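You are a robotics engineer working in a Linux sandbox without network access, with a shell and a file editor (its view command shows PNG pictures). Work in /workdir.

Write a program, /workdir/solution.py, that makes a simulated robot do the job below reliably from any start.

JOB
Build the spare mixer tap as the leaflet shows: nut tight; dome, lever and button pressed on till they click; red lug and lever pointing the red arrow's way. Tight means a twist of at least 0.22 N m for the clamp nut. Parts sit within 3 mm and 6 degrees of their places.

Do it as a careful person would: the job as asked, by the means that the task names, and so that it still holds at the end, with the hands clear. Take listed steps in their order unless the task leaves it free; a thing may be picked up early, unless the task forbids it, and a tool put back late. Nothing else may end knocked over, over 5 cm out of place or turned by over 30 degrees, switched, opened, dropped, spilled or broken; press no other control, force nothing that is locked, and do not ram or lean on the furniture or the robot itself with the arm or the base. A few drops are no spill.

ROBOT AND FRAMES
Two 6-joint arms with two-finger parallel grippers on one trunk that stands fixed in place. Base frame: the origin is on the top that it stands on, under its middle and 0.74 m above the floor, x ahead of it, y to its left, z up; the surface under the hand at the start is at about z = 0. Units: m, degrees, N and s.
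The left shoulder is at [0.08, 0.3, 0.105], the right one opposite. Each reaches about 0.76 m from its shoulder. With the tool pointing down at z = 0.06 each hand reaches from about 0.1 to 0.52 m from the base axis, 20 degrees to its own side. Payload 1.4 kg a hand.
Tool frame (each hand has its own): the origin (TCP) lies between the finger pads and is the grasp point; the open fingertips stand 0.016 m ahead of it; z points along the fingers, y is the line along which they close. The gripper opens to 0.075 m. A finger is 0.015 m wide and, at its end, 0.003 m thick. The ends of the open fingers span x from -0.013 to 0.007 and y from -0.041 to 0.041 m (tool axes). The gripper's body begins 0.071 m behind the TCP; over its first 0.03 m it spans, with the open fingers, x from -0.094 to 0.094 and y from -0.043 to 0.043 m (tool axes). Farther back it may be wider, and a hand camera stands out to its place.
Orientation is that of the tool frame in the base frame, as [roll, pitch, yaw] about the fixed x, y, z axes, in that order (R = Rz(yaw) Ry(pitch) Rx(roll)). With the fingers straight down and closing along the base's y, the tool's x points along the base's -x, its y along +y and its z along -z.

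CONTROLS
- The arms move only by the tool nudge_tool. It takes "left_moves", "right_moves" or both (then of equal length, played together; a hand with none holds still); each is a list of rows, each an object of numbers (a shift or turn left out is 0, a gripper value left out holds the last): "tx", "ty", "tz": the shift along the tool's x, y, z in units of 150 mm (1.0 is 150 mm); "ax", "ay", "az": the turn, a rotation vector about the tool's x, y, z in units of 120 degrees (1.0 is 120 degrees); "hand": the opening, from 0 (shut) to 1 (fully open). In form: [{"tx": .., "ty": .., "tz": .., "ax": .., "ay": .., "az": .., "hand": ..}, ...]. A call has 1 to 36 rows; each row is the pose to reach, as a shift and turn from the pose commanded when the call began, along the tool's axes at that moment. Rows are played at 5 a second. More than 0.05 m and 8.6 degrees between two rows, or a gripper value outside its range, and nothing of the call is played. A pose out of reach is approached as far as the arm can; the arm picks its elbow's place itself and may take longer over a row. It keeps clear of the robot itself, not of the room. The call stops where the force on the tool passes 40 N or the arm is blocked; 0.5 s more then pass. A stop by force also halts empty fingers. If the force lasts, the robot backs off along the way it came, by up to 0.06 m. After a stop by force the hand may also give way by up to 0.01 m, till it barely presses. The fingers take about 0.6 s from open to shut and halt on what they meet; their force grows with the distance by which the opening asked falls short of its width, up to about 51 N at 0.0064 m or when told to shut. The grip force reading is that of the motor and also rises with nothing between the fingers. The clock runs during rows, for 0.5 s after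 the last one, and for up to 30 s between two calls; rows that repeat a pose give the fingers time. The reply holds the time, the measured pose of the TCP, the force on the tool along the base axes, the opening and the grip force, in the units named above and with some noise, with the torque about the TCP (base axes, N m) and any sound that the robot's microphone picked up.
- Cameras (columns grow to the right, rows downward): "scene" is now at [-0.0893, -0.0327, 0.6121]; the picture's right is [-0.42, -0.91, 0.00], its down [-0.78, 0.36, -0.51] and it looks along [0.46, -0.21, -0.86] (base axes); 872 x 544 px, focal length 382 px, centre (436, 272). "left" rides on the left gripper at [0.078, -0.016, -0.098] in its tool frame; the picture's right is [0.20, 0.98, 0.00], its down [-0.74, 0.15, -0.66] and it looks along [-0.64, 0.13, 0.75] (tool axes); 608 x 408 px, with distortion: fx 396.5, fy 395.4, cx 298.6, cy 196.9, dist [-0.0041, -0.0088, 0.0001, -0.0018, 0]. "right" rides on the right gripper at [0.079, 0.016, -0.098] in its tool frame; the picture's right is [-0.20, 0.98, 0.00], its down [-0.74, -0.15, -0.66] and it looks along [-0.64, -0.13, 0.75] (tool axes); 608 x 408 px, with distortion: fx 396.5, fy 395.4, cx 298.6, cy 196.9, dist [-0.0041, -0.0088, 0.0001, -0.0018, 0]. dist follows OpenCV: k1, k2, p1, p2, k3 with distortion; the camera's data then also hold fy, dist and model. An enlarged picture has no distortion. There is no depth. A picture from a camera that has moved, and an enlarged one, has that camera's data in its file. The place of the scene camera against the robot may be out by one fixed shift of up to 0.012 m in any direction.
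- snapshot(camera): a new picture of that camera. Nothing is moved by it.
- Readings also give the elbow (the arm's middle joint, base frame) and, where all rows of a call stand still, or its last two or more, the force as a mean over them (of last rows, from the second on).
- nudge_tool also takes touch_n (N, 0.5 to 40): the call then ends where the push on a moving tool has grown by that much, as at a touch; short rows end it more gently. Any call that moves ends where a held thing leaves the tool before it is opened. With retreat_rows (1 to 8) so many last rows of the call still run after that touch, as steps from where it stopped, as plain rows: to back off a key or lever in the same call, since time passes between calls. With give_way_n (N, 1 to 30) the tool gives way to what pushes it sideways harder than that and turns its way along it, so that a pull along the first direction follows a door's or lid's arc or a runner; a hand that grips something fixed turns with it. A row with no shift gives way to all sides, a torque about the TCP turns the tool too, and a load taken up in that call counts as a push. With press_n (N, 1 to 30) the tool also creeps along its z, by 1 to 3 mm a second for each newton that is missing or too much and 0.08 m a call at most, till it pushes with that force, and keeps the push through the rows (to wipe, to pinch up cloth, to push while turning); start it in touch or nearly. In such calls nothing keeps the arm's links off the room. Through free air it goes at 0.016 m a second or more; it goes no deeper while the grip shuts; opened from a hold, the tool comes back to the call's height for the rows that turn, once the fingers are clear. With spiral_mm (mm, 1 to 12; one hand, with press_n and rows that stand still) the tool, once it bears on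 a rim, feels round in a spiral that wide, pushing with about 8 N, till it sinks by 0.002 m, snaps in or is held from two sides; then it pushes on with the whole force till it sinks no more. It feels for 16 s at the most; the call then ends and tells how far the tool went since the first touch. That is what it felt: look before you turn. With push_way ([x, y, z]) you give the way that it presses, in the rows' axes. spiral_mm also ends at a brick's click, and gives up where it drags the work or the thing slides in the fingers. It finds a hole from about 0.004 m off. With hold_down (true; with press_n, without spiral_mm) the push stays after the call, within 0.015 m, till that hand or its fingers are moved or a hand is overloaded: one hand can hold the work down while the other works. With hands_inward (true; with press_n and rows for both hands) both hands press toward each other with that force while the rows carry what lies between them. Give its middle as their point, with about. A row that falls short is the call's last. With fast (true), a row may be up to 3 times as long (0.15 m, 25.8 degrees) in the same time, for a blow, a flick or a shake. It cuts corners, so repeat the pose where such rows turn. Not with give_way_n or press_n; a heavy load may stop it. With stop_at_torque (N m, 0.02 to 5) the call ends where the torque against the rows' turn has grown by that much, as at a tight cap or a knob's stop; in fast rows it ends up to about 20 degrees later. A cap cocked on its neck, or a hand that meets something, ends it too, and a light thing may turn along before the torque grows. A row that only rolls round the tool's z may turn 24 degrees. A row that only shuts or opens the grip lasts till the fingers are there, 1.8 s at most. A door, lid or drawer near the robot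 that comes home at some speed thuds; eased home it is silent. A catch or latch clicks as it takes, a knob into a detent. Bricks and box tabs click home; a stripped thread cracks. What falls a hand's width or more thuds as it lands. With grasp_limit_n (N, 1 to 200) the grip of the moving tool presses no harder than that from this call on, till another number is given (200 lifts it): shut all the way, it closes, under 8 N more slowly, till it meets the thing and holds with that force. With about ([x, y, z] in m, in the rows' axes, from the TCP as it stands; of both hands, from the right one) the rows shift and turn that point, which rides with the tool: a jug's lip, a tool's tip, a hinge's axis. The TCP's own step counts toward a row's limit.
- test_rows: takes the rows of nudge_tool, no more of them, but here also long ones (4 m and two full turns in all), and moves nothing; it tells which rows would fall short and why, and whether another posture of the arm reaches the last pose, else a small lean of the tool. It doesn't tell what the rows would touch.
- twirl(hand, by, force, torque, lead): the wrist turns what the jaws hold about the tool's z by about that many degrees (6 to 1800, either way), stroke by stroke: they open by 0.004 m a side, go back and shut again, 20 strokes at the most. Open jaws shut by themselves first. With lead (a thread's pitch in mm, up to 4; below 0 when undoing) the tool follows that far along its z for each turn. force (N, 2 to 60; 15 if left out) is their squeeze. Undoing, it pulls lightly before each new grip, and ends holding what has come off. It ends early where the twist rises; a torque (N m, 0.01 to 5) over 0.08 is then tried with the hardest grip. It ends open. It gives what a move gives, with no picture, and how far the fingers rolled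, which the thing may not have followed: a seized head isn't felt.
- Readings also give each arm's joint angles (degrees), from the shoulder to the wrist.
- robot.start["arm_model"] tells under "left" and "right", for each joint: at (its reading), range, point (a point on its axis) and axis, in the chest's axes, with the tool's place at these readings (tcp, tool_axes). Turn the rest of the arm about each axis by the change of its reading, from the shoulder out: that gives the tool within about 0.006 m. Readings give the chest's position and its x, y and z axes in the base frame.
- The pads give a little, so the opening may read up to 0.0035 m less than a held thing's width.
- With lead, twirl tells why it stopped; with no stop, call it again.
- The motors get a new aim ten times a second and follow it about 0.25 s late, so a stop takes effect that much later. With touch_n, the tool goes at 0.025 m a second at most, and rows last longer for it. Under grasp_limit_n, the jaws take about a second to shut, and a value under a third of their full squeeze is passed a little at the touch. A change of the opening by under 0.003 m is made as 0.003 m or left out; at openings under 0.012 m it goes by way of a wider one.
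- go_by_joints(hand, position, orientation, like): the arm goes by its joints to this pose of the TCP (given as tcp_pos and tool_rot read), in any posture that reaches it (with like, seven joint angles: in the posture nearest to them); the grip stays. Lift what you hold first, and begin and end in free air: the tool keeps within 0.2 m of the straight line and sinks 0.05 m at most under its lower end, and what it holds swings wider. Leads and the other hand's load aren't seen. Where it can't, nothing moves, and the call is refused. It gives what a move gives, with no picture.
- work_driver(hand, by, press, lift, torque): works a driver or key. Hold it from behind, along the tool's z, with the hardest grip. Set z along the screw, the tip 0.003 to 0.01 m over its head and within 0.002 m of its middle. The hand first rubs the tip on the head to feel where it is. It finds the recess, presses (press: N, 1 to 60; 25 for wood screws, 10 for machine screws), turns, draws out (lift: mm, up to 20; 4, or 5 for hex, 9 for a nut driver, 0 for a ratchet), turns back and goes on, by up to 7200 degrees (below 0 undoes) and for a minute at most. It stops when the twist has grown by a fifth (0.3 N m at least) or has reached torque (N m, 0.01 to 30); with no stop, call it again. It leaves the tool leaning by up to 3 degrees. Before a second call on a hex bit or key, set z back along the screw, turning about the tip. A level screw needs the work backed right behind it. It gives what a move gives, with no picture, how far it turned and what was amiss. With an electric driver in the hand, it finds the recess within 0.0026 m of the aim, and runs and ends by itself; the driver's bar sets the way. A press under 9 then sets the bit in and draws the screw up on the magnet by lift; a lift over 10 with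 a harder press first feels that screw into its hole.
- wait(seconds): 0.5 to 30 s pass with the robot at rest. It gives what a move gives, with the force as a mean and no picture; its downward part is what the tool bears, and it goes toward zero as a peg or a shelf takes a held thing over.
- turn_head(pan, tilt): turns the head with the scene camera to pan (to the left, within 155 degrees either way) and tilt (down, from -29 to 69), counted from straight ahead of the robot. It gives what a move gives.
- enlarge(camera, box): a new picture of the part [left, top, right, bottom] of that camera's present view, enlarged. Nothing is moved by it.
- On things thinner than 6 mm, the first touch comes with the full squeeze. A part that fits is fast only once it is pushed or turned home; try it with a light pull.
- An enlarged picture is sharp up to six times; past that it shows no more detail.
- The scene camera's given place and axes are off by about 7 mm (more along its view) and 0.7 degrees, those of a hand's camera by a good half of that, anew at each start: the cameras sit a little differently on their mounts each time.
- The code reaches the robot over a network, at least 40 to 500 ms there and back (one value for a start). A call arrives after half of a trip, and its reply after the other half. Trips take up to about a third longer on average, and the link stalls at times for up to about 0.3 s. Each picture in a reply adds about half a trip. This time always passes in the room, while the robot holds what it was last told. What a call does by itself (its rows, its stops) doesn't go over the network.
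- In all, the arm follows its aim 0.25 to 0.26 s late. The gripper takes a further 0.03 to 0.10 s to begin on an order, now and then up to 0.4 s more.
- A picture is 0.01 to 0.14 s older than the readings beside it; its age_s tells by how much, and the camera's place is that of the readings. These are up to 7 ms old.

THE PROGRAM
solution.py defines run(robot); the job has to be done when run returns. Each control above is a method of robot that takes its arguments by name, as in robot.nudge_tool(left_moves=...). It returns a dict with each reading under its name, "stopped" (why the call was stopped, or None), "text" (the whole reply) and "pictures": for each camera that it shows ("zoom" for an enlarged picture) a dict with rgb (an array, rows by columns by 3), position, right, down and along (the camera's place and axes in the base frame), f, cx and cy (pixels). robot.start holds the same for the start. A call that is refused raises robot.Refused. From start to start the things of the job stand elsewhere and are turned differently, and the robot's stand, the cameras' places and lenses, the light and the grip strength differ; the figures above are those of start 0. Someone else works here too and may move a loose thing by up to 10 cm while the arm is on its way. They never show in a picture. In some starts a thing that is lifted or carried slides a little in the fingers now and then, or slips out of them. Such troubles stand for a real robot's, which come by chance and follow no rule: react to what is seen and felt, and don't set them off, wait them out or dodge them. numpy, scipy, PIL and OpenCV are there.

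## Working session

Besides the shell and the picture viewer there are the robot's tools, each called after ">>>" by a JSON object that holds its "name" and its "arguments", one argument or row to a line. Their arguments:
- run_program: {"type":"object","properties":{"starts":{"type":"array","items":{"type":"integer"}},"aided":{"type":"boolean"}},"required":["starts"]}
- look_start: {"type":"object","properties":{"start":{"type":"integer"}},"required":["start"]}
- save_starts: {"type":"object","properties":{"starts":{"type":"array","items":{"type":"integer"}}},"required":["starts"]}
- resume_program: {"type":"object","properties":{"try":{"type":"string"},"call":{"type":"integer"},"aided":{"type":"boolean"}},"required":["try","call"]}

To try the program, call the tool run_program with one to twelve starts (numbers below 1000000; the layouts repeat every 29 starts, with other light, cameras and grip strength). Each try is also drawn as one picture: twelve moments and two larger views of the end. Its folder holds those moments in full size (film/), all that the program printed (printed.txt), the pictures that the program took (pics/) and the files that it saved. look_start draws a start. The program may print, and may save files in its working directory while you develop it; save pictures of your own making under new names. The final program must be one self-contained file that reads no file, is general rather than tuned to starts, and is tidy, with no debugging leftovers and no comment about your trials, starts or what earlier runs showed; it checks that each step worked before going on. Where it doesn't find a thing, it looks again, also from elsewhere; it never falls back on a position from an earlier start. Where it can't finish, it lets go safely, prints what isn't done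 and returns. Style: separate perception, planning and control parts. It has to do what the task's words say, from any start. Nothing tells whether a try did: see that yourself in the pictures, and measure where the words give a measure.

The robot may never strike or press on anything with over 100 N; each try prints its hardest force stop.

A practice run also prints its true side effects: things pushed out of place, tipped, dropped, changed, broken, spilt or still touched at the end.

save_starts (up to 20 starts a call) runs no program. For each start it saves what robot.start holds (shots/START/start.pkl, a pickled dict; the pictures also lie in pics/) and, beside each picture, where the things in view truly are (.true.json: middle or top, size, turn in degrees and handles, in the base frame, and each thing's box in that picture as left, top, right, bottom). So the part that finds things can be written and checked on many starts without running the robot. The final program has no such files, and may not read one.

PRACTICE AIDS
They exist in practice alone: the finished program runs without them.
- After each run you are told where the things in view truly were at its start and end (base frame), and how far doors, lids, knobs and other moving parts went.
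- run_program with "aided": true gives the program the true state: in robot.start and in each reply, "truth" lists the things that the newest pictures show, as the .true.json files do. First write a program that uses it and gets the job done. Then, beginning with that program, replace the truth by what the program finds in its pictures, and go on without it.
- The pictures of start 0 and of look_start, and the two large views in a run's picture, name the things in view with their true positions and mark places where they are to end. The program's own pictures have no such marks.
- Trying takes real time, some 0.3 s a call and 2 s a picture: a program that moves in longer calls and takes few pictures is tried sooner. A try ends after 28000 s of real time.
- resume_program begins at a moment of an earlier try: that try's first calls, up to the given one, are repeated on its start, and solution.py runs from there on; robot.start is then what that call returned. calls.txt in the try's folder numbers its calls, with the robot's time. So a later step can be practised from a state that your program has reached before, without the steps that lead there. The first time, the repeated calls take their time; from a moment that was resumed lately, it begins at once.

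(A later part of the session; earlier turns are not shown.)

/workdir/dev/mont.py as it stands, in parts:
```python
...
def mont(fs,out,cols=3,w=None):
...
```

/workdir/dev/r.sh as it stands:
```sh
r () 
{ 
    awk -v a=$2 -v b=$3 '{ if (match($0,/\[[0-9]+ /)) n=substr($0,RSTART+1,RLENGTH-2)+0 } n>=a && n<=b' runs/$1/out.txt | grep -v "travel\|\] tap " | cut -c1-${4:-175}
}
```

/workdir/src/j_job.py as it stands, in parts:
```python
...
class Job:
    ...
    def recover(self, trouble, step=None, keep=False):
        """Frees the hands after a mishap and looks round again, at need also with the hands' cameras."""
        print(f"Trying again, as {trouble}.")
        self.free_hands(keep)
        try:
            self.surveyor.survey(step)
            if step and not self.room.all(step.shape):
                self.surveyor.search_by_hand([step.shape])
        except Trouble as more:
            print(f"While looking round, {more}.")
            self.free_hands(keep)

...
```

View /workdir/runs/039_start132/film.png

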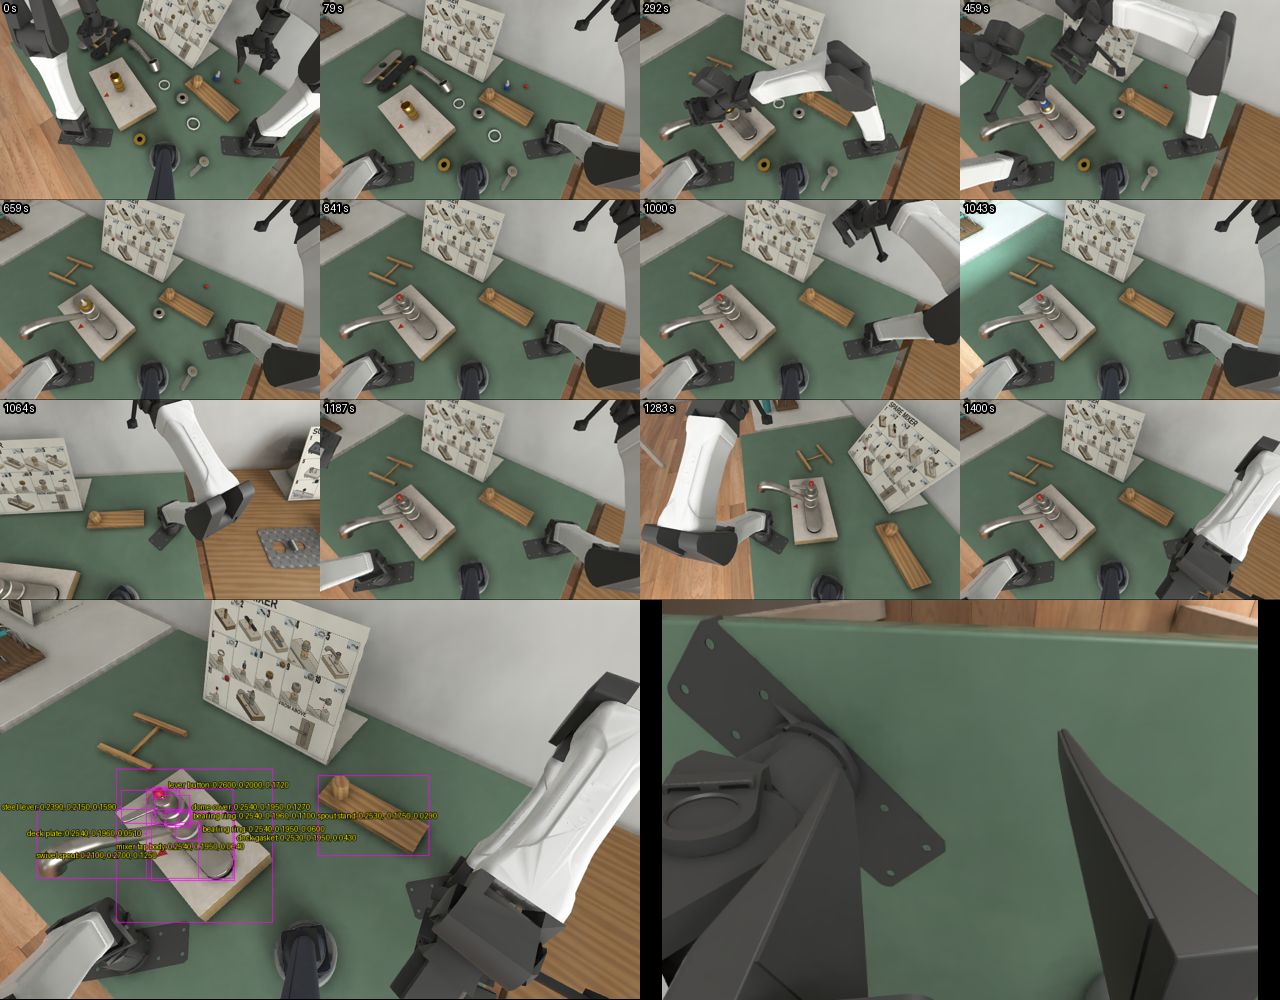

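```bash
cd /workdir/dev; python - <<'E'
from lib import *
ims=[cv2.imread(f'../runs/039_start132/fit_{n}.jpg')[...,::-1] for n in ('492_held','494_held','496_held','511_ontap')]
mont(ims,'/tmp/m.png',2,600)
E
cat ../src/e_locating.py; grep -n "^BUTTON\|^LEVER\|^HANDLE" -A7 ../src/b_shapes.py | head -40
```

```text
# ======================================================================================
# PERCEPTION: exact poses of the fingers, the tap and the parts in a hand camera's view
# ======================================================================================

POST_MARK = shift(z=0.08)


def best_of(fits):
    return max(fits, key=lambda fit: fit.count * fit.support)


def find_mount(told, views):
    """Pose of a hand's camera in its tool frame, from (view, opening) pairs that show the fingers; and the fit."""
    fingers = [(view, fingers_at(opening)) for view, opening in views]

    def scene(count):
        return lambda x: [(view, mesh, inv(moved(told, x))) for view, mesh in fingers[:count]]

    spread = [0.005] * 3 + [0.006] * 3
    rough = [Fit(scene(1), spread, start=np.r_[depth * told[:3, 2], 0, 0, 0]).slide(45).settle(12)
             for depth in np.arange(-4, 5) * 0.005]
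    fit = best_of(Fit(scene(len(fingers)), spread, start=first.x).settle(8) for first in rough)
    return moved(told, fit.x), fit


def sight_board(view, board, blockers, rough):
    """The board's pose in the camera's frame and the fit, where the camera's own pose is in doubt."""
    guess = inv(view.T) @ board.T

    def scene(x):
        return [(view, BOARD.mesh, twist(x) @ guess)]

    spread = [0.008] * 3 + [0.04] * 3
    fit = best_of(Fit(scene, spread, blockers, start=[0, 0, 0, 0, 0, roll]).slide(95 if rough else 30).settle(10)
                  for roll in ((-0.08, -0.04, 0, 0.04, 0.08) if rough else (-0.02, 0.02)))
    return twist(fit.x) @ guess, fit


def locate(view, mesh, T, spread, blockers, reach, turns_=(0,)):
    """Pose of a thing that lies within about reach of T, and the fit; turns_ are yaws to start from."""
    back = inv(view.T)
    pixels = reach * view.focal[0] / norm(T[:3, 3] - view.T[:3, 3])

    def scene(x):
        return [(view, mesh, back @ moved(T, x))]

    fit = best_of(Fit(scene, spread, blockers, start=[0, 0, 0, 0, 0, yaw]).slide(pixels).settle(max(6, pixels / 4))
                  for yaw in turns_)
    return moved(T, fit.x), fit


def surroundings(T, shape, reach):
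    """Points that span the part of a thing near its axis, and some room round it."""
    near = shape.skin[np.linalg.norm(shape.skin[:, :2], axis=1) < 0.075]
    return (apply(T, near)[:, None] + np.vstack([np.eye(3), -np.eye(3)]) * reach).reshape(-1, 3)


class Sight:
    """A view of a hand: the tool's pose in the camera's frame, and what may hide the part in its fingers."""

    def __init__(self, view, tool, opening, blockers=()):
        self.view, self.tool, self.blockers = view, tool, [(fingers_at(opening), tool), *blockers]


def slid(held, x):
    """The pose in the tool's frame of a part that has moved between the pads."""
    pivot = pose(FINGERTIP * 0.6)
    return pivot @ twist(x) @ inv(pivot) @ held


def squared(held):
    """The same for a part that is held by two flats: they lie against the pads, which fixes its yaw."""
    return held @ turn_z((math.atan2(held[1, 1], held[1, 0]) + math.pi / 4) % (math.pi / 2) - math.pi / 4)


def locate_held(sight, shape, held, reach):
    """Pose in the tool's frame of a part between the fingers, and the fit."""
    pixels = reach * sight.view.focal[0] / norm(sight.tool[:3, 3])
    spread = [0.003, 0.002, 0.003, 0.06, 0.12, 0.06] if shape is SPOUT else [reach / 2, 0.0005, reach / 2, 0.02, 0.12, 0.03]

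    def fit_from(swing):
        return Fit(lambda x: [(sight.view, shape.mesh, sight.tool @ slid(held, x))], spread, sight.blockers,
                   [0, 0, 0, 0, swing, 0]).slide(pixels).settle(max(6, pixels / 2))

    fit = fit_from(0)
    if fit.support < 0.85:
        swings = (-0.2, -0.12, -0.06, 0.06, 0.12, 0.2) + ((-0.4, -0.3, 0.3, 0.4) if fit.support < 0.6 else ())
        fit = best_of([fit, *map(fit_from, swings)])
    return slid(held, fit.x), fit


def triangulate(first, second, shape, held):
    """The same from two views, where the first has left in doubt the part's yaw and how far it is beyond the tap;
    also gives the shift of the hand (in its own frame) that makes up for the latter."""
    ray, axis = unit(held[:3, 3] - inv(first.tool)[:3, 3]), held[:3, 2]

    def fit_from(depth, yaw):
        return Fit(lambda x: [(first.view, shape.mesh, first.tool @ slid(held, x[:6])),
                              (second.view, shape.mesh, second.tool @ pose(x[6] * ray) @ slid(held, x[:6]))],
                   [0.002] * 3 + [0.05] * 3 + [0.005], {sight.view: sight.blockers for sight in (first, second)},
                   np.r_[0, 0, 0, yaw * axis, depth]).settle(6)

    fit = best_of(fit_from(k * (0.003 if shape is SPOUT else 0.0016), 0) for k in range(-3, 4))
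    if shape is LEVER:
        fit = best_of([fit] + [fit_from(fit.x[6], yaw) for yaw in (-0.12, -0.06, 0.06, 0.12)])
    return slid(held, fit.x[:6]), fit.x[6] * ray, fit


def locate_tap(view, board, tap, height, blockers, reach):
    """The board's pose as the tap shows round that height in a view, and the fit."""
    back, mark = inv(view.T), board @ shift(z=height)
    pixels = reach * view.focal[0] / norm(mark[:3, 3] - view.T[:3, 3])
    fit = Fit(lambda x: [(view, tap, back @ moved(mark, x) @ shift(z=-height))], [0.3 * reach] * 3 + [0.004] * 3,
              view.fingers + [(mesh, back @ T) for mesh, T in blockers]).slide(pixels).settle(max(6, pixels / 2))
    return moved(mark, fit.x) @ shift(z=-height), fit


def locate_fit(views, board, tap, height, shape, tool, held, opening, reach):
    """The board's pose as it shows in the first view, and a held part's pose in the tool's frame as it shows
    against the tap in all of them; the latter is None unless both are found."""
    def tap_in(view, hand, part, within):
        return locate_tap(view, board, tap, height, [(fingers_at(opening), hand), (shape.mesh, hand @ part)], within)

    def sight(view, shown):
        return Sight(view, inv(view.T) @ shown @ inv(seen) @ tool, opening,
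                     view.fingers + [(tap, inv(view.T) @ shown)])

    seen, tap_fit = tap_in(views[0], tool, held, reach)
    found, part_fit = locate_held(sight(views[0], seen), shape, held, reach * (3 if shape is SPOUT else 1))
    if norm(offset(held, found)[:3]) > 1.5 * MM:
        seen, tap_fit = tap_in(views[0], tool, found, reach)
    if part_fit.support < 0.45 or tap_fit.support < 0.3:
        return seen, None
    for view in views[1:]:
        shown, tap_fit = tap_in(view, board @ inv(seen) @ tool, found, 0.009)
        if tap_fit.support > 0.35:
            better, beyond, fit = triangulate(sight(views[0], seen), sight(view, shown), shape, found)
            if fit.supports[0] > 0.7 * part_fit.support and fit.supports[1] > 0.4 and fit.hits[1].sum() > 25:
                seen, found = pose(-tool[:3, :3] @ beyond) @ seen, better
    return seen, squared(found) if shape is CARTRIDGE else found


def locate_on_tap(view, board, tap, shape, homes, swing, blockers):
    """A part's pose in the board's frame, starting from each of several, and the share of its outline found."""
    back = inv(view.T)
    body = Fit(lambda x: [(view, tap, back @ shift(*x) @ board)], [0.0015] * 3,
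               blockers + [(shape.mesh, back @ board @ homes[0])]).slide(14).settle(6)
    where, found = back @ shift(*body.x) @ board, []
    for T in homes:
        fit = Fit(lambda x: [(view, shape.mesh, where @ moved(T, x))], [0.0004, 0.0004, 0.002, 0.015, 0.015, swing],
                  blockers + [(tap, where)]).settle(7)
        found.append((moved(T, fit.x), fit))
    return max(found, key=lambda pair: pair[1].count * pair[1].support)
89:HANDLE = shift(15 * MM, 0, 15.4 * MM) @ turn_y(-16.8 * DEG)
90-SPOUT_PATH = [(24, 20.9, 11.2), (62, 51.0, 11.8), (100, 83.5, 13.1), (120, 97.6, 13.6), (140, 106.5, 15.6),
91-              (156, 111.8, 17.4), (164.5, 111.0, 17.8), (170.7, 105.6, 17.3), (177.9, 92.5, 16.6)]
92-
93-
94-def board_mesh():
95-    mesh = box(-80, 80, -150, 150, 4.3, DECK) + lathe(
96-        [(18.75, DECK), (18.75, 68.2), (18.75, 70.7), (18.75, 97.3), (18.75, 99.7), (18.75, 112.3), (17.8, 113.3),
--
162:LEVER = Shape("lever", lever_mesh(), [disc(18, 0, 22), disc(3.8, 22, 27.4)]
163-              + placed([block(0, 55, -7, 7, -2.4, 2.4)], HANDLE), weight=0.6, balance=(6, 0, 13))
164:BUTTON = Shape("button", lathe([(8.5, 0), (8.5, 8.2), (5, 9.9), (0.3, 10.5)], drawn=(1,), crease=80 * DEG) + bore(4.05),
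165-               [disc(8.5, 0, 10.5)], balance=(0, 0, 5))
166-
167-# Sections of a finger: z, back edge x, inner face y at the back and at the front, outer face y at the front.
168-FINGER_SECTIONS = [(-62.8, -95.4, 4.7, 3.8, 21.4), (-50, -93.2, 3.5, 3.1, 21.5), (-40, -57.1, 2.5, 2.5, 17.5),
169-                   (-28, -43.3, 1.2, 1.7, 12.6), (-16, -30.7, 0, 1, 7.55), (-6, -24, 0, 1, 5.07),
170-                   (4, -17.1, 0, 1, 3.56), (16.4, -5.1, 0, 0.7, 1.3)]
171-FINGER_FRONT = 6.5
```

View /tmp/m.png

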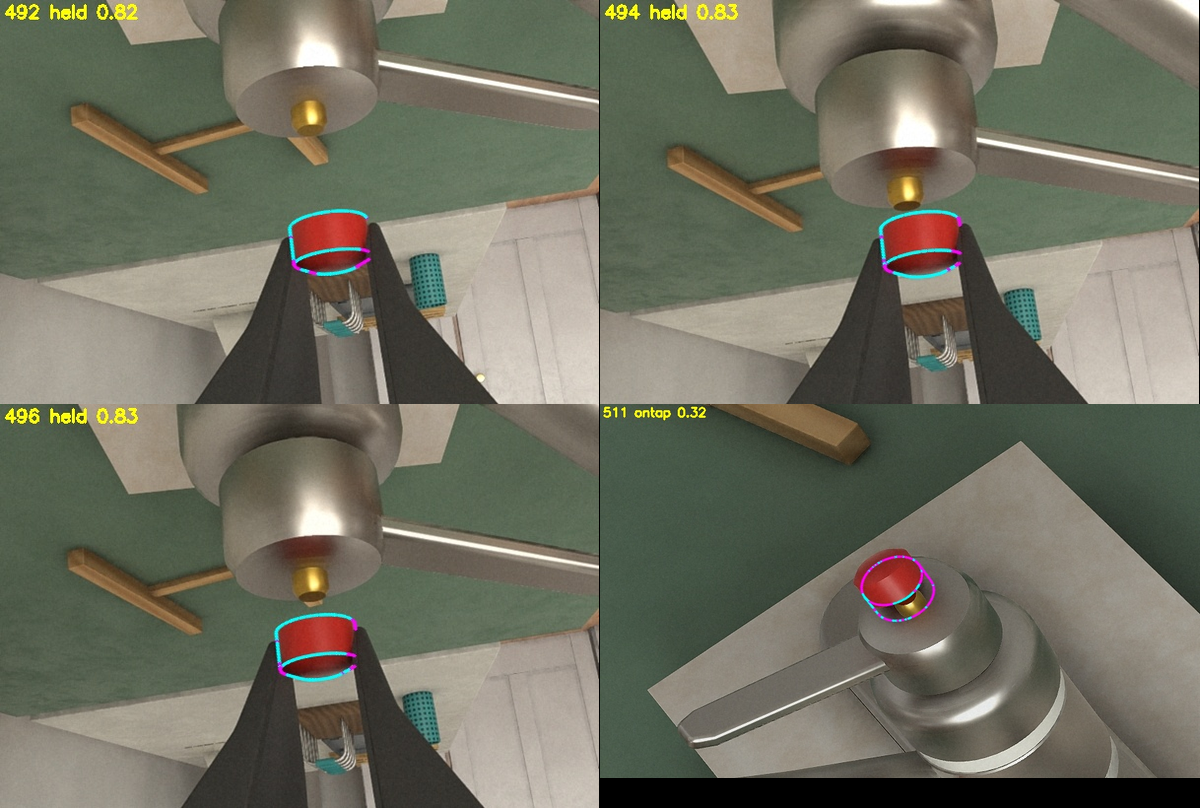

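```bash
cd /workdir; for d in runs/03[789]_*; do echo "$(basename $d): $(grep -h 'Trying again\|^Stopped\|^While' $d/out.txt | sed 's/Trying again, as //; s/the //g' | cut -c1-60 | uniq -c | awk '{$1=$1};1' | tr '\n' ';' | cut -c1-260) wit:$(grep -c 'witness None' $d/out.txt)"; done; grep -h "BIAS button" runs/03[789]_*/out.txt | awk '{gsub(/[\[\]]/," ");printf "%s ",$6}'
```

```text
037_start101:  wit:0
037_start102:  wit:0
037_start103: 3 left camera did not find board.;1 Stopped, as left camera did not find board. Not done: gasket; wit:0
037_start104:  wit:0
037_start105:  wit:0
037_start106: 1 deck plate cannot be fitted as it is held.;1 left arm was stopped: out of reach.;1 lever cannot be fitted as it is held.;1 lever slipped out of fingers.; wit:0
037_start107: 1 button slipped out of fingers.; wit:0
037_start108: 1 bearing ring is not where it was.; wit:0
037_start109:  wit:0
037_start110:  wit:0
037_start111:  wit:0
037_start95:  wit:0
038_start103:  wit:1
038_start112: 2 spout and tap do not show together.; wit:0
038_start113: 1 left arm was stopped: out of reach.;4 While clearing up, right arm was stopped: out of reach.; wit:0
038_start114:  wit:0
038_start115:  wit:0
038_start116: 1 right arm was stopped: out of reach.;1 While clearing up, right arm was stopped: stopped in row 1 (;1 button cannot be fitted as it is held.; wit:0
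038_start117:  wit:0
038_start118: 1 left arm was stopped: out of reach.; wit:0
038_start119: 1 left camera did not find board.; wit:1
038_start120: 1 clamp nut is not where it was.; wit:0
038_start121:  wit:0
038_start122: 1 dome is not where it was.;3 dome cannot be taken where it lies.; wit:0
039_start123: 1 gasket slipped out of fingers.;1 deck plate slipped out of fingers.;2 bearing ring does not sit right.;3 bearing ring was not found.;1 bearing ring and tap do not show together.;2 spout does not show on tap.; wit:0
039_start124: 1 left arm was stopped: out of reach.; wit:0
039_start125: 1 spout cannot be fitted as it is held.;1 clamp nut is not where it was.; wit:0
039_start126:  wit:0
039_start127: 1 deck plate cannot be fitted as it is held.;1 deck plate and tap do not show together.; wit:0
039_start128: 1 gasket slipped out of fingers.;11 gasket cannot be taken where it lies.;1 Stopped, as gasket could not be fitted. Not done: gasket, de; wit:0
039_start129: 1 board was moved.;7 cartridge cannot be fitted as it is held.;5 no grasp brings cartridge home.;1 Stopped, as cartridge could not be fitted. Not done: cartrid; wit:0
039_start130:  wit:0
039_start131:  wit:0
039_start132: 1 cartridge could not be lined up.;1 button does not sit right.;1 button was not found.;1 button is not where it was.;1 button was not found.; wit:1
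039_start133:  wit:0
039_start141: 1 button is not where it was.; wit:0
0.21 0.07 0.05 -0.64 0.64 0.2 1.89 0.9 -0.05 0.63 0.66 0.49 0.31 0.12 0.39 0.03 0.41 0.17 0.38 0.8 0.03 0.64 0.44 0.47 0.72 0.41 0.93 0.47 -0.03 5.29 0.15 0.83 
```

```bash
cd /workdir; cat src/e_finding.py
```

```text
# ======================================================================================
# PERCEPTION: finding things on the mat by their colours
# ======================================================================================

# Warmth (log red over blue) and greenness of each paint against the mat under the same light, and their spreads.
PAINTS = {"mat": (0, 0, 0.16, 0.055), "grey": (0.08, -0.16, 0.15, 0.055), "wood": (0.62, -0.1, 0.2, 0.07),
          "brass": (1.0, 0.1, 0.28, 0.09), "red": (1.15, -0.6, 0.4, 0.22), "blue": (-0.65, -0.16, 0.25, 0.1)}
CELL, TABLE_CORNER, TABLE_CELLS = 0.003, np.array([-0.3, -1.0]), (420, 668)
CORNERS = np.vstack([np.eye(3), -np.eye(3)])
FIXTURES = (BOARD, LEAFLET, STAND, REST)


def lattice(xs, ys, z):
    return np.array([(x, y, z) for x in xs for y in ys], float)


def circle(radius, z, count=10):
    a = np.arange(count) * 2 * math.pi / count
    return np.c_[radius * np.cos(a), radius * np.sin(a), np.full(count, z)]


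def rim(x0, x1, half_width, z):
    """Points along the four sides of a rectangle."""
    along, across = np.linspace(x0, x1, 6)[1:-1], np.linspace(-half_width, half_width, 6)[1:-1]
    return np.vstack([lattice(along, (-half_width, half_width), z), lattice((x0, x1), across, z)])


class Pattern:
    """How a thing is told from the mat. Each form is an attitude in which it may lie, with the paints at groups of
    points (millimetres) on it and round it; period is the yaw in degrees over which they differ. Its edges, or a
    red mark, then have to tell between as many yaws as it has fronts; least is the share of them that must show.
    After a fall it may also lie with one of its ups on top: directions in its frame as (tilt, heading) in degrees."""

    def __init__(self, shape, forms, period=1, fronts=1, mark=None, count=1, least=0.5, ups=()):
        self.shape, self.forms, self.count, self.least = shape, forms, count, least
        self.lies = [turn_z(yaw * DEG) @ turn_y(-tilt * DEG) @ turn_z(-heading * DEG) for tilt, heading in ((0, 0), *ups)
                     for yaw in range(0, 360 if tilt % 180 else period, 30 if shape.radius < 0.04 else 15)]
        self.round, pitch = period == fronts == 1, 7.5 if shape.radius > 0.1 else 15
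        self.yaws = np.arange(0, period, pitch) * DEG
        self.turns = np.array([0, -0.4, 0.4] if period > 1 else [0]) * pitch * DEG
        self.fronts = [pose(shape.middle) @ turn_z(k * 2 * math.pi / fronts) @ pose(-shape.middle) for k in range(fronts)]
        self.mark = None if mark is None else np.array(mark, float) * MM

    def nearest(self, T, expected):
        """The pose T, for a round thing turned about its axis to suit another pose."""
        return T @ turn_z(yaw_of(inv(T) @ expected)) if self.round else T


def form(on, around, attitude=np.eye(4)):
    return attitude, *([(paint, np.array(points, float) * MM) for paint, points in groups] for groups in (on, around))


def plate_forms(paint, top):
    return [form([(paint, lattice((-17, 17), (-108, -75, -42, 42, 75, 108), top))],
                 [("not grey", lattice((-40, 40), (-90, -30, 30, 90), top)),
                  ("not grey", lattice((-10, 10), (-138, 138), top))], shift(z=height * MM)) for height in (14, 0)]


def spout_form(height, roll, pitch):
    attitude = shift(z=height * MM) @ turn_x(roll * DEG) @ turn_y(pitch * DEG)
    path, level = np.array(SPOUT_PATH), attitude[:2, :3]
    x, z = (np.interp(np.arange(0.8, 8, 0.6) ** 1.6 / 8 ** 0.6, np.arange(len(path)), c) for c in path.T[:2])
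    along = np.c_[x, 0 * x, z]
    ahead = unit(level @ (along[5] - along[0])) @ level
    aside = np.cross(attitude[2, :3], ahead)
    hub = [(0, 0, 21) + 46 * (ahead * math.cos(a) + aside * math.sin(a)) for a in np.arange(90, 271, 45) * DEG]
    return form([("grey", along), ("grey", np.vstack([circle(22, z, 6) for z in (10, 34)]))],
                [("not grey", np.vstack([along[:8] + 30 * aside, along[:8] - 30 * aside])),
                 ("not grey", np.vstack([hub, along[-3] + 42 * ahead]))], attitude)


BOARD_PATTERN = Pattern(BOARD, [form([("light", lattice((-66, -35, 35, 66), (-135, -70, 70, 135), DECK)),
                                      ("brass", [(0, 0, z) for z in (50, 62, 80, 90)])],
                                     [("not grey", rim(-94, 94, 164, DECK))])], 180, fronts=2, mark=[(60, 0, DECK + 0.3)])
PATTERNS = [
    Pattern(LEAFLET, [form([("grey", lattice((-88 + 0.58 * z,), (-195, -100, 0, 100, 195), z + 8)) for z in (3, 45)],
                           [("mat", lattice((-110,), (-190, -100, 0, 100, 190), 0)),
                            *(("mat", lattice((-90, -70, -50), (side * 228,), 12)) for side in (-1, 1))])], 360),
    Pattern(STAND, [form([("wood", lattice((-26, 30, 80, 130, 184), (-26, 0, 26), 14))],
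                         [("not wood", rim(-48, 206, 50, 14))])], 180, fronts=2),
    Pattern(REST, [form([("wood", points) for points in shown], [("not wood", lattice((-100, -12, 12, 100), (-88, 88), 12))])
                   for shown in ((lattice((-80, -10, 0, 10, 80), (-62, 62), 12), lattice((0,), (-40, -20, 0, 20, 40), 5)),
                                 (lattice((-80, -60, -40, 40, 60, 80), (-62, 62), 12),))], 180, least=0.27),
    Pattern(PLATE, plate_forms("light", 11), 180),
    Pattern(GASKET, plate_forms("dark", 4), 180),
    Pattern(SPOUT, [spout_form(*lie) for lie in ((14, 0, 0), (18, 0, 17), (12.3, 0, 30), (20, 45, 30), (20, -45, 30),
                                                 (25, 92, 30), (25, -92, 30))], 360, ups=((90, 92), (90, -92), (152, 0))),
    Pattern(NUT, [form([("brass", circle(16, 16))], [("not brass", circle(34, 10))])], ups=((90, 0), (180, 0))),
    Pattern(CARTRIDGE, [form([("blue", np.vstack([circle(7, 9, 5), circle(11, 22, 5)]))], [("not blue", circle(30, 12))])],
            fronts=12, mark=[(15.8, 0, 21.1), (16.9, 0, 16)], ups=((90, 0), (90, 125), (90, -125))),
    Pattern(BUTTON, [form([("red", circle(4, 8, 5))], [("mat", circle(20, 5))])], ups=((90, 0), (180, 0))),
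    Pattern(LEVER, [form([("grey", circle(11, 20, 8)), ("grey", [(x, 0, 12 + 0.3 * x) for x in (28, 38, 48, 58)])],
                         [("not grey", circle(32, 12)[2:9]), ("not grey", lattice((42, 58), (-20, 20), 26))])], 360,
            ups=((90, 101), (90, -101), (115, 95), (115, -95), (156, 78), (156, -78), (175, 0))),
    Pattern(DOME, [form([("grey", np.vstack([circle(17, 24), circle(20, 12)]))], [("not grey", circle(40, 13))])],
            ups=((93, 0), (180, 0))),
    Pattern(RING, [form([("light", circle(21.5, 6, 14))], [("mat", circle(6, 4, 4)), ("mat", circle(34, 4, 14))])], count=2)]
PATTERN_OF = {pattern.shape: pattern for pattern in PATTERNS}


def likeness(form_, T, sample):
    """How well the paints suit a form at pose T, from 0 to 1; sample gives a paint's likelihood at a point."""
    return math.prod((sum(sample(paint, p) for p in apply(T, points)) / len(points) + 0.03) ** (0.5 / len(groups))
                     for groups in form_[1:] for paint, points in groups)


def tints(rgb, blur):
    """Brightness, warmth and greenness of a picture's colours, as logarithms."""
    r, g, b = np.moveaxis(np.log(cv2.GaussianBlur(rgb.astype(np.float32), (0, 0), blur) + 8), -1, 0)
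    return np.stack([(r + g + b) / 3, r - b, g - (r + b) / 2], -1)


def redness(view, mesh, T, points):
    """Whether one of some points of a thing shows red (1) or none does (-1); 0 where the thing itself hides them."""
    uv = view.project(apply(T, points))
    shown = uv[view.inside(uv) & ~mesh.hides(apply(inv(T), view.T[:3, 3]), points)]
    return max((1 if tints(cv2.getRectSubPix(view.rgb, (5, 5), tuple(map(float, pixel))), 0.3)[..., 2].mean() < -0.2
                else -1 for pixel in shown), default=0)


class Chart:
    """A view sorted into paints, and which of its pixels are taken up by what is known already."""

    def __init__(self, view):
        self.view, self.least = view, 0.62
        tint = tints(view.rgb, 0.6)
        green = cv2.erode(((tint[..., 2] > 0.1) & (np.abs(tint[..., 1] - 0.08) < 0.42)).astype(np.float32), None)
        small = cv2.resize(np.dstack([tint * green[..., None], green]), None, fx=0.25, fy=0.25,
                           interpolation=cv2.INTER_AREA)
        mat = cv2.resize(sum(weight * cv2.GaussianBlur(small, (0, 0), blur) for blur, weight in
                             ((2, 1), (6, 0.1), (20, 0.01), (60, 0.001))), (view.width, view.height))
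        mat = mat[..., :3] / (mat[..., 3:] + 1e-12)
        bright, warm, greenness = np.moveaxis(tint - mat, -1, 0)
        vivid = 0.18 / np.clip(mat[..., 2], 0.12, 0.24)
        odds = {name: np.exp(-0.5 * (((warm * vivid - w) / dw) ** 2 + ((greenness * vivid - g) / dg) ** 2))
                for name, (w, g, dw, dg) in PAINTS.items()}
        total = sum(odds.values()) + 0.004
        self.paints = {name: value / total for name, value in odds.items()}
        self.paints["light"] = self.paints["grey"] * np.clip(0.5 + 3 * (bright - 0.05), 0, 1)
        self.paints["dark"] = self.paints["grey"] - self.paints["light"]
        self.ground = view.on_plane(np.dstack(np.mgrid[:view.height, :view.width][::-1]), 0)[..., :2]
        self.hidden = np.linalg.norm(self.ground, axis=2) > 2.5

    def cover(self, outlines, nearest=0.015):
        """Mask of the convex hulls of sets of points, as far as they lie ahead of the camera."""
        mask = np.zeros(self.hidden.shape, np.uint8)
        for points in outlines:
            points = apply(inv(self.view.T), points)
            ahead, behind = points[points[:, 2] > nearest], points[points[:, 2] <= nearest, None]
            cuts = ahead + (behind - ahead) * (ahead[:, 2:] - nearest) / (ahead[:, 2:] - behind[..., 2:])
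            if len(ahead):
                corners = np.round(self.view.pixels(np.vstack([ahead, *cuts]))).astype(np.int32)
                cv2.fillConvexPoly(mask, cv2.convexHull(corners), 1)
        return mask

    def hide(self, mesh, T):
        faces = apply(T, mesh.vertices)[mesh.faces[mesh.facing(apply(inv(T), self.view.T[:3, 3]))]]
        self.hidden |= cv2.dilate(self.cover(faces), None) > 0

    def hide_robot(self, solids):
        """Hides the large patches within the rough outline of the robot, but not small things beside it."""
        eye = self.view.T[:3, 3]
        rough = self.cover(skin_of(solid) for solid in solids if norm(solid[0][:3, 3] - eye) > 0.15)
        patches = cv2.connectedComponents(rough & (self.paints["mat"] < 0.5), connectivity=4)[1]
        pixel_areas = (((self.ground - eye[:2]) ** 2).sum(2) + eye[2] ** 2) / self.view.focal[0] ** 2
        self.hidden |= (patches > 0) & (np.bincount(patches.ravel(), pixel_areas.ravel())[patches] > 0.067 ** 2)

    def keep_changes(self, before):
        """Takes for mat all that looks as it did in an earlier view from the same place."""
        change = tints(self.view.rgb, 0.8) - tints(before.rgb, 0.8)
        changed = np.clip((np.linalg.norm(change - np.median(change, axis=(0, 1)), axis=2) - 0.05) / 0.06, 0, 1)
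        self.paints = {name: changed * paint + (name == "mat") * (1 - changed) for name, paint in self.paints.items()}
        self.least = 0.48

    def hide_beyond(self, borders):
        self.hidden |= (self.ground @ borders[:, :2].T + borders[:, 2] > -0.01).any(2)

    def shows(self, points, paint=None):
        """Which of the points are in plain view, and have that paint if one is given."""
        points = apply(inv(self.view.T), points)
        uv = self.view.pixels(points)
        seen = self.view.inside(uv) & (points[:, 2] > 0.02)
        pixels = tuple(np.round(uv[seen]).astype(int).T[::-1])
        seen[seen] = ~self.hidden[pixels] & (paint is None or self.paints[paint][pixels] > 0.5)
        return seen

    @staticmethod
    def unknown(paint):
        """What counts for a paint where it cannot be seen."""
        return 0.55 if paint.startswith(("not", "mat")) else 0.3

    def image(self, paint):
        """How likely a paint is at each pixel."""
        name = paint.removeprefix("not ")
        return np.where(self.hidden, self.unknown(paint), self.paints[name] if name == paint else 1 - self.paints[name])

    def layer(self, paint, height):
        """The same for each cell of the table, at that height."""
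        back, (fx, fy), (cx, cy) = inv(self.view.T), self.view.focal, self.view.centre
        plane = np.c_[back[:3, 0] * CELL, back[:3, 1] * CELL, apply(back, np.r_[TABLE_CORNER, height])]
        return cv2.warpPerspective(self.image(paint).astype(np.float32),
                                   np.array([[fx, 0, cx], [0, fy, cy], [0, 0, 1]]) @ plane, TABLE_CELLS,
                                   flags=cv2.INTER_LINEAR | cv2.WARP_INVERSE_MAP, borderValue=self.unknown(paint))

    def match(self, pattern, T):
        """How well the paints suit the thing at this pose."""
        image = functools.cache(self.image)

        def sample(paint, point):
            uv = self.view.project(point)
            return image(paint)[round(uv[1]), round(uv[0])] if self.view.inside(uv) else self.unknown(paint)

        return max(likeness(form_, T, sample) for form_ in pattern.forms)

    def mat_points(self):
        """Points on the borders of the mat as far as it shows."""
        green = cv2.morphologyEx((self.layer("mat", 0) > 0.7).astype(np.uint8), cv2.MORPH_OPEN, np.ones((7, 7)))
        patches = [c[:, 0] for c in cv2.findContours(green, cv2.RETR_EXTERNAL, cv2.CHAIN_APPROX_SIMPLE)[0]
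                   if cv2.contourArea(c) * CELL ** 2 > 0.004]
        return np.vstack([np.zeros((0, 2)), *patches]) * CELL + TABLE_CORNER

    def search(self, pattern):
        """Yields, the likeliest place first, the poses in which the thing may lie there."""
        (width, height), pad, scores, yaws = TABLE_CELLS, 110, [], []

        @functools.cache
        def layer(paint, level):
            return np.pad(self.layer(paint, level * 0.004), pad)

        def sample(paint, point):
            x, y = pad + np.round(point[:2] / CELL).astype(int)
            return layer(paint, round(point[2] / 0.004))[y:y + height, x:x + width]

        def centred(T):
            return shift(*-apply(T, pattern.shape.middle)[:2]) @ T

        for form_ in pattern.forms:
            maps = np.array([likeness(form_, centred(turn_z(yaw) @ form_[0]), sample) for yaw in pattern.yaws])
            scores.append(maps.max(0))
            yaws.append(maps.argmax(0))
        scores = np.array(scores)
        while scores.max() > self.least:
            _, row, column = np.unravel_index(scores.argmax(), scores.shape)
            near = np.hypot(*np.ogrid[-row:height - row, -column:width - column]) * CELL < 0.012 + pattern.shape.radius / 3
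            poses = []
            for score, yaw, form_ in zip(scores * near, yaws, pattern.forms):
                row, column = np.unravel_index(score.argmax(), score.shape)
                if score.max() > scores.max() - 0.12:
                    poses.append(shift(*TABLE_CORNER + (column * CELL, row * CELL))
                                 @ centred(turn_z(pattern.yaws[yaw[row, column]]) @ form_[0]))
            yield poses, scores.max()
            scores[:, near] = 0


def best_front(view, pattern, poses, spread, blockers, reach):
    """Fits a thing from each of these poses, turned to each of its fronts; gives the best pose and its fit."""
    found, mesh = [], pattern.shape.mesh
    for T in poses:
        for front in pattern.fronts:
            T_fit, fit = locate(view, mesh, T @ front, spread, blockers, reach, pattern.turns)
            red = 0 if pattern.mark is None else redness(view, mesh, T_fit, pattern.mark)
            found.append((fit.count * fit.support * 1.3 ** red, T_fit, fit))
    return max(found, key=lambda entry: entry[0])[1:]


def shake(view, shape, T, fit, blockers, reach):
    """Tries a poor fit again from other attitudes, as a fallen part may lie askew; gives the best pose and its fit."""
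    chance, middle = np.random.default_rng(0), pose(shape.middle)
    mesh, found = shape.mesh.at(inv(middle)), (T, fit)
    for _ in range(20):
        if not 0.2 < found[1].support < 0.68:
            break
        start = moved(found[0] @ middle, np.r_[0, 0, 0, chance.normal(0, 7 * DEG, 3)])
        other, trial = locate(view, mesh, start, [0.015] * 3 + [0.2] * 3, blockers, reach)
        if trial.merit() > 1.05 * found[1].merit():
            found = other @ inv(middle), trial
    return found if found[1].support > max(0.55, fit.support + 0.1) else (T, fit)


def grounded(shape, T, eye, supports):
    """The pose near T, along the line of sight, at which a thing rests on the mat or on one of these solids."""
    middle = apply(T, shape.middle)
    if tilt_of(T) < 2.5 * DEG:
        T = pose(middle) @ turn_z(yaw_of(T)) @ pose(-shape.middle)
    drops = np.arange(-0.05, 0.03, 0.0005)
    shifts = np.outer(drops, (middle - eye) / (eye - middle)[2])
    supports = [(where, half - (0.003, 0.003, 0), max(0, rounding - 0.003)) for where, half, rounding in supports]
    points = apply(T, np.vstack([skin_of(solid, 0.005) for solid in shape.solids])) + shifts[:, None]
    gaps = np.minimum(points[..., 2], distance(supports, points)).min(1)
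    return pose(shifts[np.argmin((drops / 0.007) ** 2 + np.minimum(gaps / 0.0005, 4.5) ** 2)]) @ T


def best_lie(view, pattern, poses, blockers, reach):
    """Fits a part that has tumbled to near one of these poses; gives the best pose and its fit."""
    shape, balance = pattern.shape, pose(pattern.shape.balance)
    mesh, spread = shape.mesh.at(inv(balance)), [reach, reach, 0.008, 0.05, 0.05, 0.2]
    places = {round(T[2, 3] / 0.016): pose(apply(T, shape.balance)) for T in reversed(poses)}.values()
    T, fit = max((locate(view, mesh, place @ lie, spread, blockers, reach) for place in places for lie in pattern.lies),
                 key=lambda found: found[1].merit() * (1.04 if tilt_of(found[0]) < 20 * DEG else 1))
    if pattern.mark is None:
        return T @ inv(balance), fit
    return best_front(view, pattern, [T @ inv(balance)], [0.002] * 3 + [0.1] * 3, blockers, 0.003)


def identify(view, pattern, poses, blockers, supports, fallen):
    """The best of these poses for a thing after fitting it to the edges of a close view, and the fit. A part that may
    have fallen is tried in all the ways in which it can lie."""
    shape = pattern.shape
    reach, tilt = min(0.02, 0.006 + shape.radius / 12), 0.12 if shape is SPOUT else 0.015
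    spread = [reach, reach, 0.008, tilt, tilt, 1e-4 if pattern.round else 0.01 / shape.radius]
    T, fit = best_front(view, pattern, poses, spread, blockers, reach)
    if shape in FIXTURES:
        ray = apply(T, shape.middle) - view.T[:3, 3]
        return pose(T[:3, 3] - ray * T[2, 3] / ray[2]) @ turn_z(yaw_of(T)), fit
    if fallen:
        other, trial = best_lie(view, pattern, poses, blockers, 0.009 + shape.radius / 4)
        if trial.merit() > 1.04 * fit.merit():
            T, fit = other, trial
    if fallen or shape is SPOUT:
        T, fit = shake(view, shape, T, fit, blockers, reach)
    return grounded(shape, T, view.T[:3, 3], supports), fit


def mat_borders(points):
    """The rectangle round points of the mat, as four (outward x, outward y, minus distance from the origin)."""
    corners = cv2.boxPoints(cv2.minAreaRect(points.astype(np.float32))).astype(float)
    outward = unit((corners + np.roll(corners, 1, axis=0)) / 2 - corners.mean(0))
    return np.c_[outward, -(outward * corners).sum(1)]
```

```bash
cd /workdir; for f in $(grep -l "slipped out" runs/*/out.txt); do d=$(dirname $f); if ! grep -q "FORCED\|DROP" $f; then grep -n "slipped out" $f | while IFS=: read n rest; do echo "$(basename $d) $(echo $rest | cut -c18-45) | $(head -$((n-1)) $f | grep '\[[0-9]* [0-9]*s\]' | tail -2 | cut -c1-34 | tr -s ' ' | tr '\n' '>')"; done; fi; done; cat dev/exp12.py; grep -n "slipped" -B12 -A6 src/g_control.py
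```

```text
017_start0  out of the fingers; trying  |  [209 317s] settled miss [ 0.63 > [210 318s] fingers miss [ 1.64 >
020_start29 the spout slipped out of the |  [163 292s] settled miss [ 0.1 > [164 293s] fingers miss [ 0.94 >
020_start39 the deck plate slipped out o |  [90 136s] settled miss [-0.9 > [91 138s] fingers miss [-0.67 ->
020_start41 the gasket slipped out of th |  [58 85s] settled miss [ 0.28 0> [59 87s] fingers miss [-0.4 0>
021_start84 the bearing ring slipped out |  [127 236s] settled miss [ 0.17 > [128 238s] fingers miss [-0.28 >
021_start84 he {thing.shape.name} slippe |  [128 238s] fingers miss [-0.28 > [132 245s] fingers miss [-0.09 >
021_start84 g: the bearing ring slipped  |  [128 238s] fingers miss [-0.28 > [132 245s] fingers miss [-0.09 >
022_start52 , the bearing ring slipped o |  [137 214s] feel False off [-0.1> [138 217s] lower to 134.3 lag 0>
022_start52 the lever slipped out of the |  [429 710s] settled miss [ 0.15 > [430 712s] fingers miss [ 0.07 >
022_start58 the bearing ring slipped out |  [211 367s] settled miss [-0.72 > [212 369s] fingers miss [-1.21 >
024_start73 the spout slipped out of the |  [140 242s] settled miss [ 0.61 > [141 243s] fingers miss [ 0.6 >
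024_start76 the clamp nut slipped out of |  [311 570s] settled miss [-0.38 > [312 572s] fingers miss [-0.47 >
024_start81 the bearing ring slipped out |  [118 210s] settled miss [-0.66 > [119 212s] fingers miss [-0.66 >
024_start82 the gasket slipped out of th |  [60 94s] settled miss [-0.42 -0> [61 95s] fingers miss [-1.19 0>
037_start106 the lever slipped out of the |  [490 759s] settled miss [-0.09 > [491 760s] fingers miss [-0.2 >
037_start107 the button slipped out of th |  [470 884s] settled miss [-0.68 > [471 885s] fingers miss [-0.48 >
039_start123 the gasket slipped out of th |  [65 91s] settled miss [-0.46 -0> [66 93s] fingers miss [-0.42 0>
039_start123 the deck plate slipped out o |  [126 187s] settled miss [ 0.18 > [127 188s] fingers miss [ 0.08 >
039_start128 the gasket slipped out of th |  [62 92s] settled miss [ 0.31 -1> [63 94s] fingers miss [ 0.21 -0>
LIMIT=3000
DROP=[None]; WANT={}; RNG=[None]
_lc=Rig.call
def _dropping(self,name,**a):
    if DROP[0] is not None and name=='nudge_tool':
        rows=a.get('left_moves') or a.get('right_moves')
        k=DROP[0]
        for i,r in enumerate(rows):
            if i>=k: r['hand']=1.0
        DROP[0]=max(0,k-len(rows))
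    return _lc(self,name,**a)
Rig.call=_dropping
_hover=Worker.hover
def _hovered(w,hand,step,witnessed):
    if WANT.get(step.shape.name,0)>0:
        WANT[step.shape.name]-=1; thing=hand.load
        costs=fitting_costs(w.room.space(hand.side,[thing]),step,w.room.board.T,inv(hand.held)[None],np.array([hand.opening()]),1*DEG)[0]
        q=hand.arm.joints(raised(w.room.board.T,0.012)@shift(z=step.entry+HOVER)@turn_z(step.yaws[costs.argmin()])@inv(hand.held))
        corners=None if np.isnan(q).any() else w.space(hand).path(hand.goal,q,hand.opening(),(thing.shape,hand.held))
        if corners is not None:
            rows=sum(max(np.abs(a-b).max()/ROW_TURN,norm(hand.arm.tool(a)[:3,3]-hand.arm.tool(b)[:3,3])/ROW_SHIFT) for a,b in zip(corners,corners[1:]))/0.8
            DROP[0]=int(RNG[0].uniform(0.3,0.9)*rows); wd=hand.width; hand.width=0
            try: hand.through(corners,pace=0.8)
            except Trouble as e: print('drop trouble',e)
            DROP[0]=None; hand.fingers(FULL_OPENING); hand.load=None; thing.T,thing.lost=hand.part(),True
            w.rig.call('snapshot',camera='scene'); _tr(w,step.shape.name)
            raise Missing('DROP '+step.shape.name[:4])
    return _hover(w,hand,step,witnessed)
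Worker.hover=_hovered
def _pc(r,room,th,*a):
    if tilt_of(th.T)>35*DEG: NOTES.append('%s t%.0f %s%.0f'%(th.shape.name[:4],tilt_of(th.T)/DEG,'H' if r.handed else 'R' if r.spot is not None else 'D',r.cost))
wrap_fn('plan_carry',_pc)
wrap_method(Job,'fetch',before=lambda j,step,f:save_state(j.worker,'f_'+step.shape.name) if f else None)
def body(job):
    if not STATE: job.prepare()
    RNG[0]=np.random.default_rng(int(abs(job.room.board.T[0,3])*1e6))
    WANT.update(DROPS)
    try: job.build(); print('The tap is built.')
    except Trouble as trouble: job.give_up(trouble)
DROPS={'cartridge':1,'clamp nut':1,'dome':1,'lever':1,'button':1}
def run(robot): dev_main(robot,body)
150-        rows = [dict(zip(ROW_KEYS, map(float, untwist(inv(self.aim) @ T) / ROW_UNITS))) for T in poses]
151-        if opening is not None:
152-            for row in rows:
153-                row["hand"] = float(np.clip(opening / FULL_OPENING, 0, 1))
154-        reply = self.rig.call("nudge_tool", **{f"{self.side}_moves": rows}, **options)
155-        self.aim, why = poses[-1], reply["stopped"] or ("out of reach" in reply["text"] and "out of reach")
156-        if why:
157-            for hand in self.rig.hands:
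158-                hand.resume()
159-        if self.load is not None and self.opening() < self.width - min(0.004, self.width / 2):
160-            thing, self.load = self.load, None
161-            thing.T, thing.lost = self.part(), True
162:            raise Missing(f"the {thing.shape.name} slipped out of the fingers")
163-        if why:
164-            raise Stopped(f"the {self.side} arm was stopped: {why}")
165-
166-    def command(self, q, push):
167-        """Joints to ask for so that the soft arm stands at q, bears its load and exerts the push
168-        (force and torque at the tool's origin, along the base's axes)."""
```

```bash
cd /workdir; . dev/r.sh; grep -n "^GASKET\|^PLATE\|^REST\|^STAND\|^BOARD" -A3 src/b_shapes.py | head -32; r 039_start127 84 122 | grep -v "settled" | cut -c1-150 | head -40; grep -B6 "deck plate cannot be fitted" runs/037_start106/out.txt | cut -c1-150
```

```text
128:BOARD = Shape("board", board_mesh(),
129-              [block(-80, 80, -150, 150, 0, DECK), disc(18.75, DECK, POST_TOP),
130-               disc(3, DECK, DECK + 11, y=PIN_Y), disc(3, DECK, DECK + 11, y=-PIN_Y)])
131-LEAFLET = Shape("leaflet", leaflet_mesh(),
--
133:STAND = Shape("spout stand", box(-36, 194, -36, 36, 0, 14) + lathe([(18.8, 14), (18.8, 52), (15.5, 56.5)], crease=80 * DEG),
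134-              [block(-36, 194, -36, 36, 0, 14), disc(18.8, 14, 57)])
135:REST = Shape("plate rest", box(-85, 85, 55, 69, 0, 13.5) + box(-85, 85, -69, -55, 0, 13.5) + box(-6, 6, -55, 55, 0, 5),
136-             [block(-85, 85, 55, 70, 0, 14), block(-85, 85, -70, -55, 0, 14), block(-6, 6, -55, 55, 0, 6)])
137:GASKET = Shape("gasket",
138-               slab([(28, 127, 0), (28, 127, 4)]) + hole(19.4, 4) + hole(3.5, 4, y=PIN_Y) + hole(3.5, 4, y=-PIN_Y),
139-               [block(-28, 28, -127, 127, 0, 4, 28)], weight=0.4)
140:PLATE = Shape("deck plate", slab([(27.5, 126, 0), (27.5, 126, 7.5), (26.6, 125.1, 10), (24.5, 123, 11)]) + hole(19.4, 11),
141-              [block(-27.5, 27.5, -126, 126, 0, 11, 27.5)], weight=1.5)
142-RING = Shape("bearing ring",
143-             lathe([(19, 7.2), (19, 0.9), (19.8, 0), (23.5, 0), (24, 0.6), (24, 7.5), (23.5, 8), (19.8, 8), (19, 7.2)],
[84 123s] ontap gasket 0.93 347 [-0.08  0.53 41.56  0.17  0.49 -0.04]
== [85 123s] deck plate [275.21 382.39  13.96] left 1.3  None
[87 127s] front deck plate 0.90 171 [277.58 383.77  16.03] 117 0 [ 2.37  1.38  2.07  0.24 -0.15  0.17]
   [92 133s] fingers miss [ 1.95  1.06 -0.52  0.25 -0.19 -0.43] F [-0.3  0.4  0.5] M [ 0.02  0.02 -0.03] op 54.3 46.8
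Trying again, as the deck plate cannot be fitted as it is held.
[97 141s] held 0.98 193 [ 0.23 -0.12  0.37 -0.18 -0.2  -0.03]
   [98 143s] lower to 0.1 lag 1.7 miss [ 1.05 -1.15  1.73 -0.37 -0.15 -0.3 ] F [-0.6  0.2  1. ] M [ 0.06 -0.04 -0.02] op 54.3 46.7
   [99 144s] bear [3.] at 0.1 lag 1.4 miss [ 0.67 -1.52 -0.37 -0.19 -0.06 -0.3 ] F [-0.2  0.3  1.2] M [-0.04 -0.12  0.04] op 54.3 46.6
   [101 146s] fingers miss [ 0.42 -1.67  0.19  0.   -0.01 -0.1 ] F [-1.  -0.2 -0.6] M [0.03 0.03 0.04] op 70.2 0.1
[105 152s] front board 0.92 460 [188.09   8.34   0.03] -4 0 [-0.02 -0.02  0.03 -0.01 -0.   -0.01]
[107 152s] front deck plate 0.93 388 [400.31 153.35  -0.82] 30 2 [-0.37 -0.07 -2.31 -0.99  2.06 -0.06]
== survey [107 152s] lack [] 336 53
== [108 152s] deck plate [399.72 153.17   0.18] left 1.6  None
[110 158s] front deck plate 1.00 194 [400.66 153.07   2.32] 29 0 [ 0.94 -0.1   2.14 -0.09 -0.24 -0.22]
   [115 164s] fingers miss [-0.42 -0.46 -1.43  0.19  0.02  0.23] F [-0.3  0.   0.5] M [-0.03 -0.07  0.  ] op 54.1 45.6
[118 169s]   tapfit 0.00 0 [0. 0. 0. 0. 0. 0.]
[118 169s] held 0.93 268 [ 0.02 -0.11 -0.7   0.02  0.02 -0.08]
[119 169s]   tapfit 0.00 0 [0. 0. 0. 0. 0. 0.]
[119 169s] held 0.93 271 [ 0.05 -0.1  -0.73  0.04  0.02 -0.09]
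Trying again, as the deck plate and the tap do not show together.
== [89 123s] deck plate [267.03 356.82  13.79] left 1.2  None
   [90 127s] travel miss [ 2.09  0.92  0.   -0.09  0.09 -0.33] F [-0.4  0.   1.2] M [ 0.    0.   -0.01] op 71.5 0.0
[91 127s] front deck plate 0.99 181 [267.84 357.31  15.45] 86 0 [0.81 0.49 1.67 0.19 0.12 0.62]
   [92 129s] settled miss [-0.25 -0.45 -0.11 -0.28  0.03 -0.3 ] F [-0.5  0.3  0.1] M [-0.03  0.   -0.01] op 71.5 0.1
   [95 132s] settled miss [ 0.55  0.24 -1.07 -0.02  0.03  0.  ] F [ 0.1 -1.3  0.9] M [-0.02 -0.01  0.  ] op 71.5 0.0
   [96 133s] fingers miss [ 0.46  0.24 -0.93  0.32  0.02  0.24] F [-1.   0.5 -0.1] M [-0.06 -0.04  0.04] op 54.3 51.7
Trying again, as the deck plate cannot be fitted as it is held.
```

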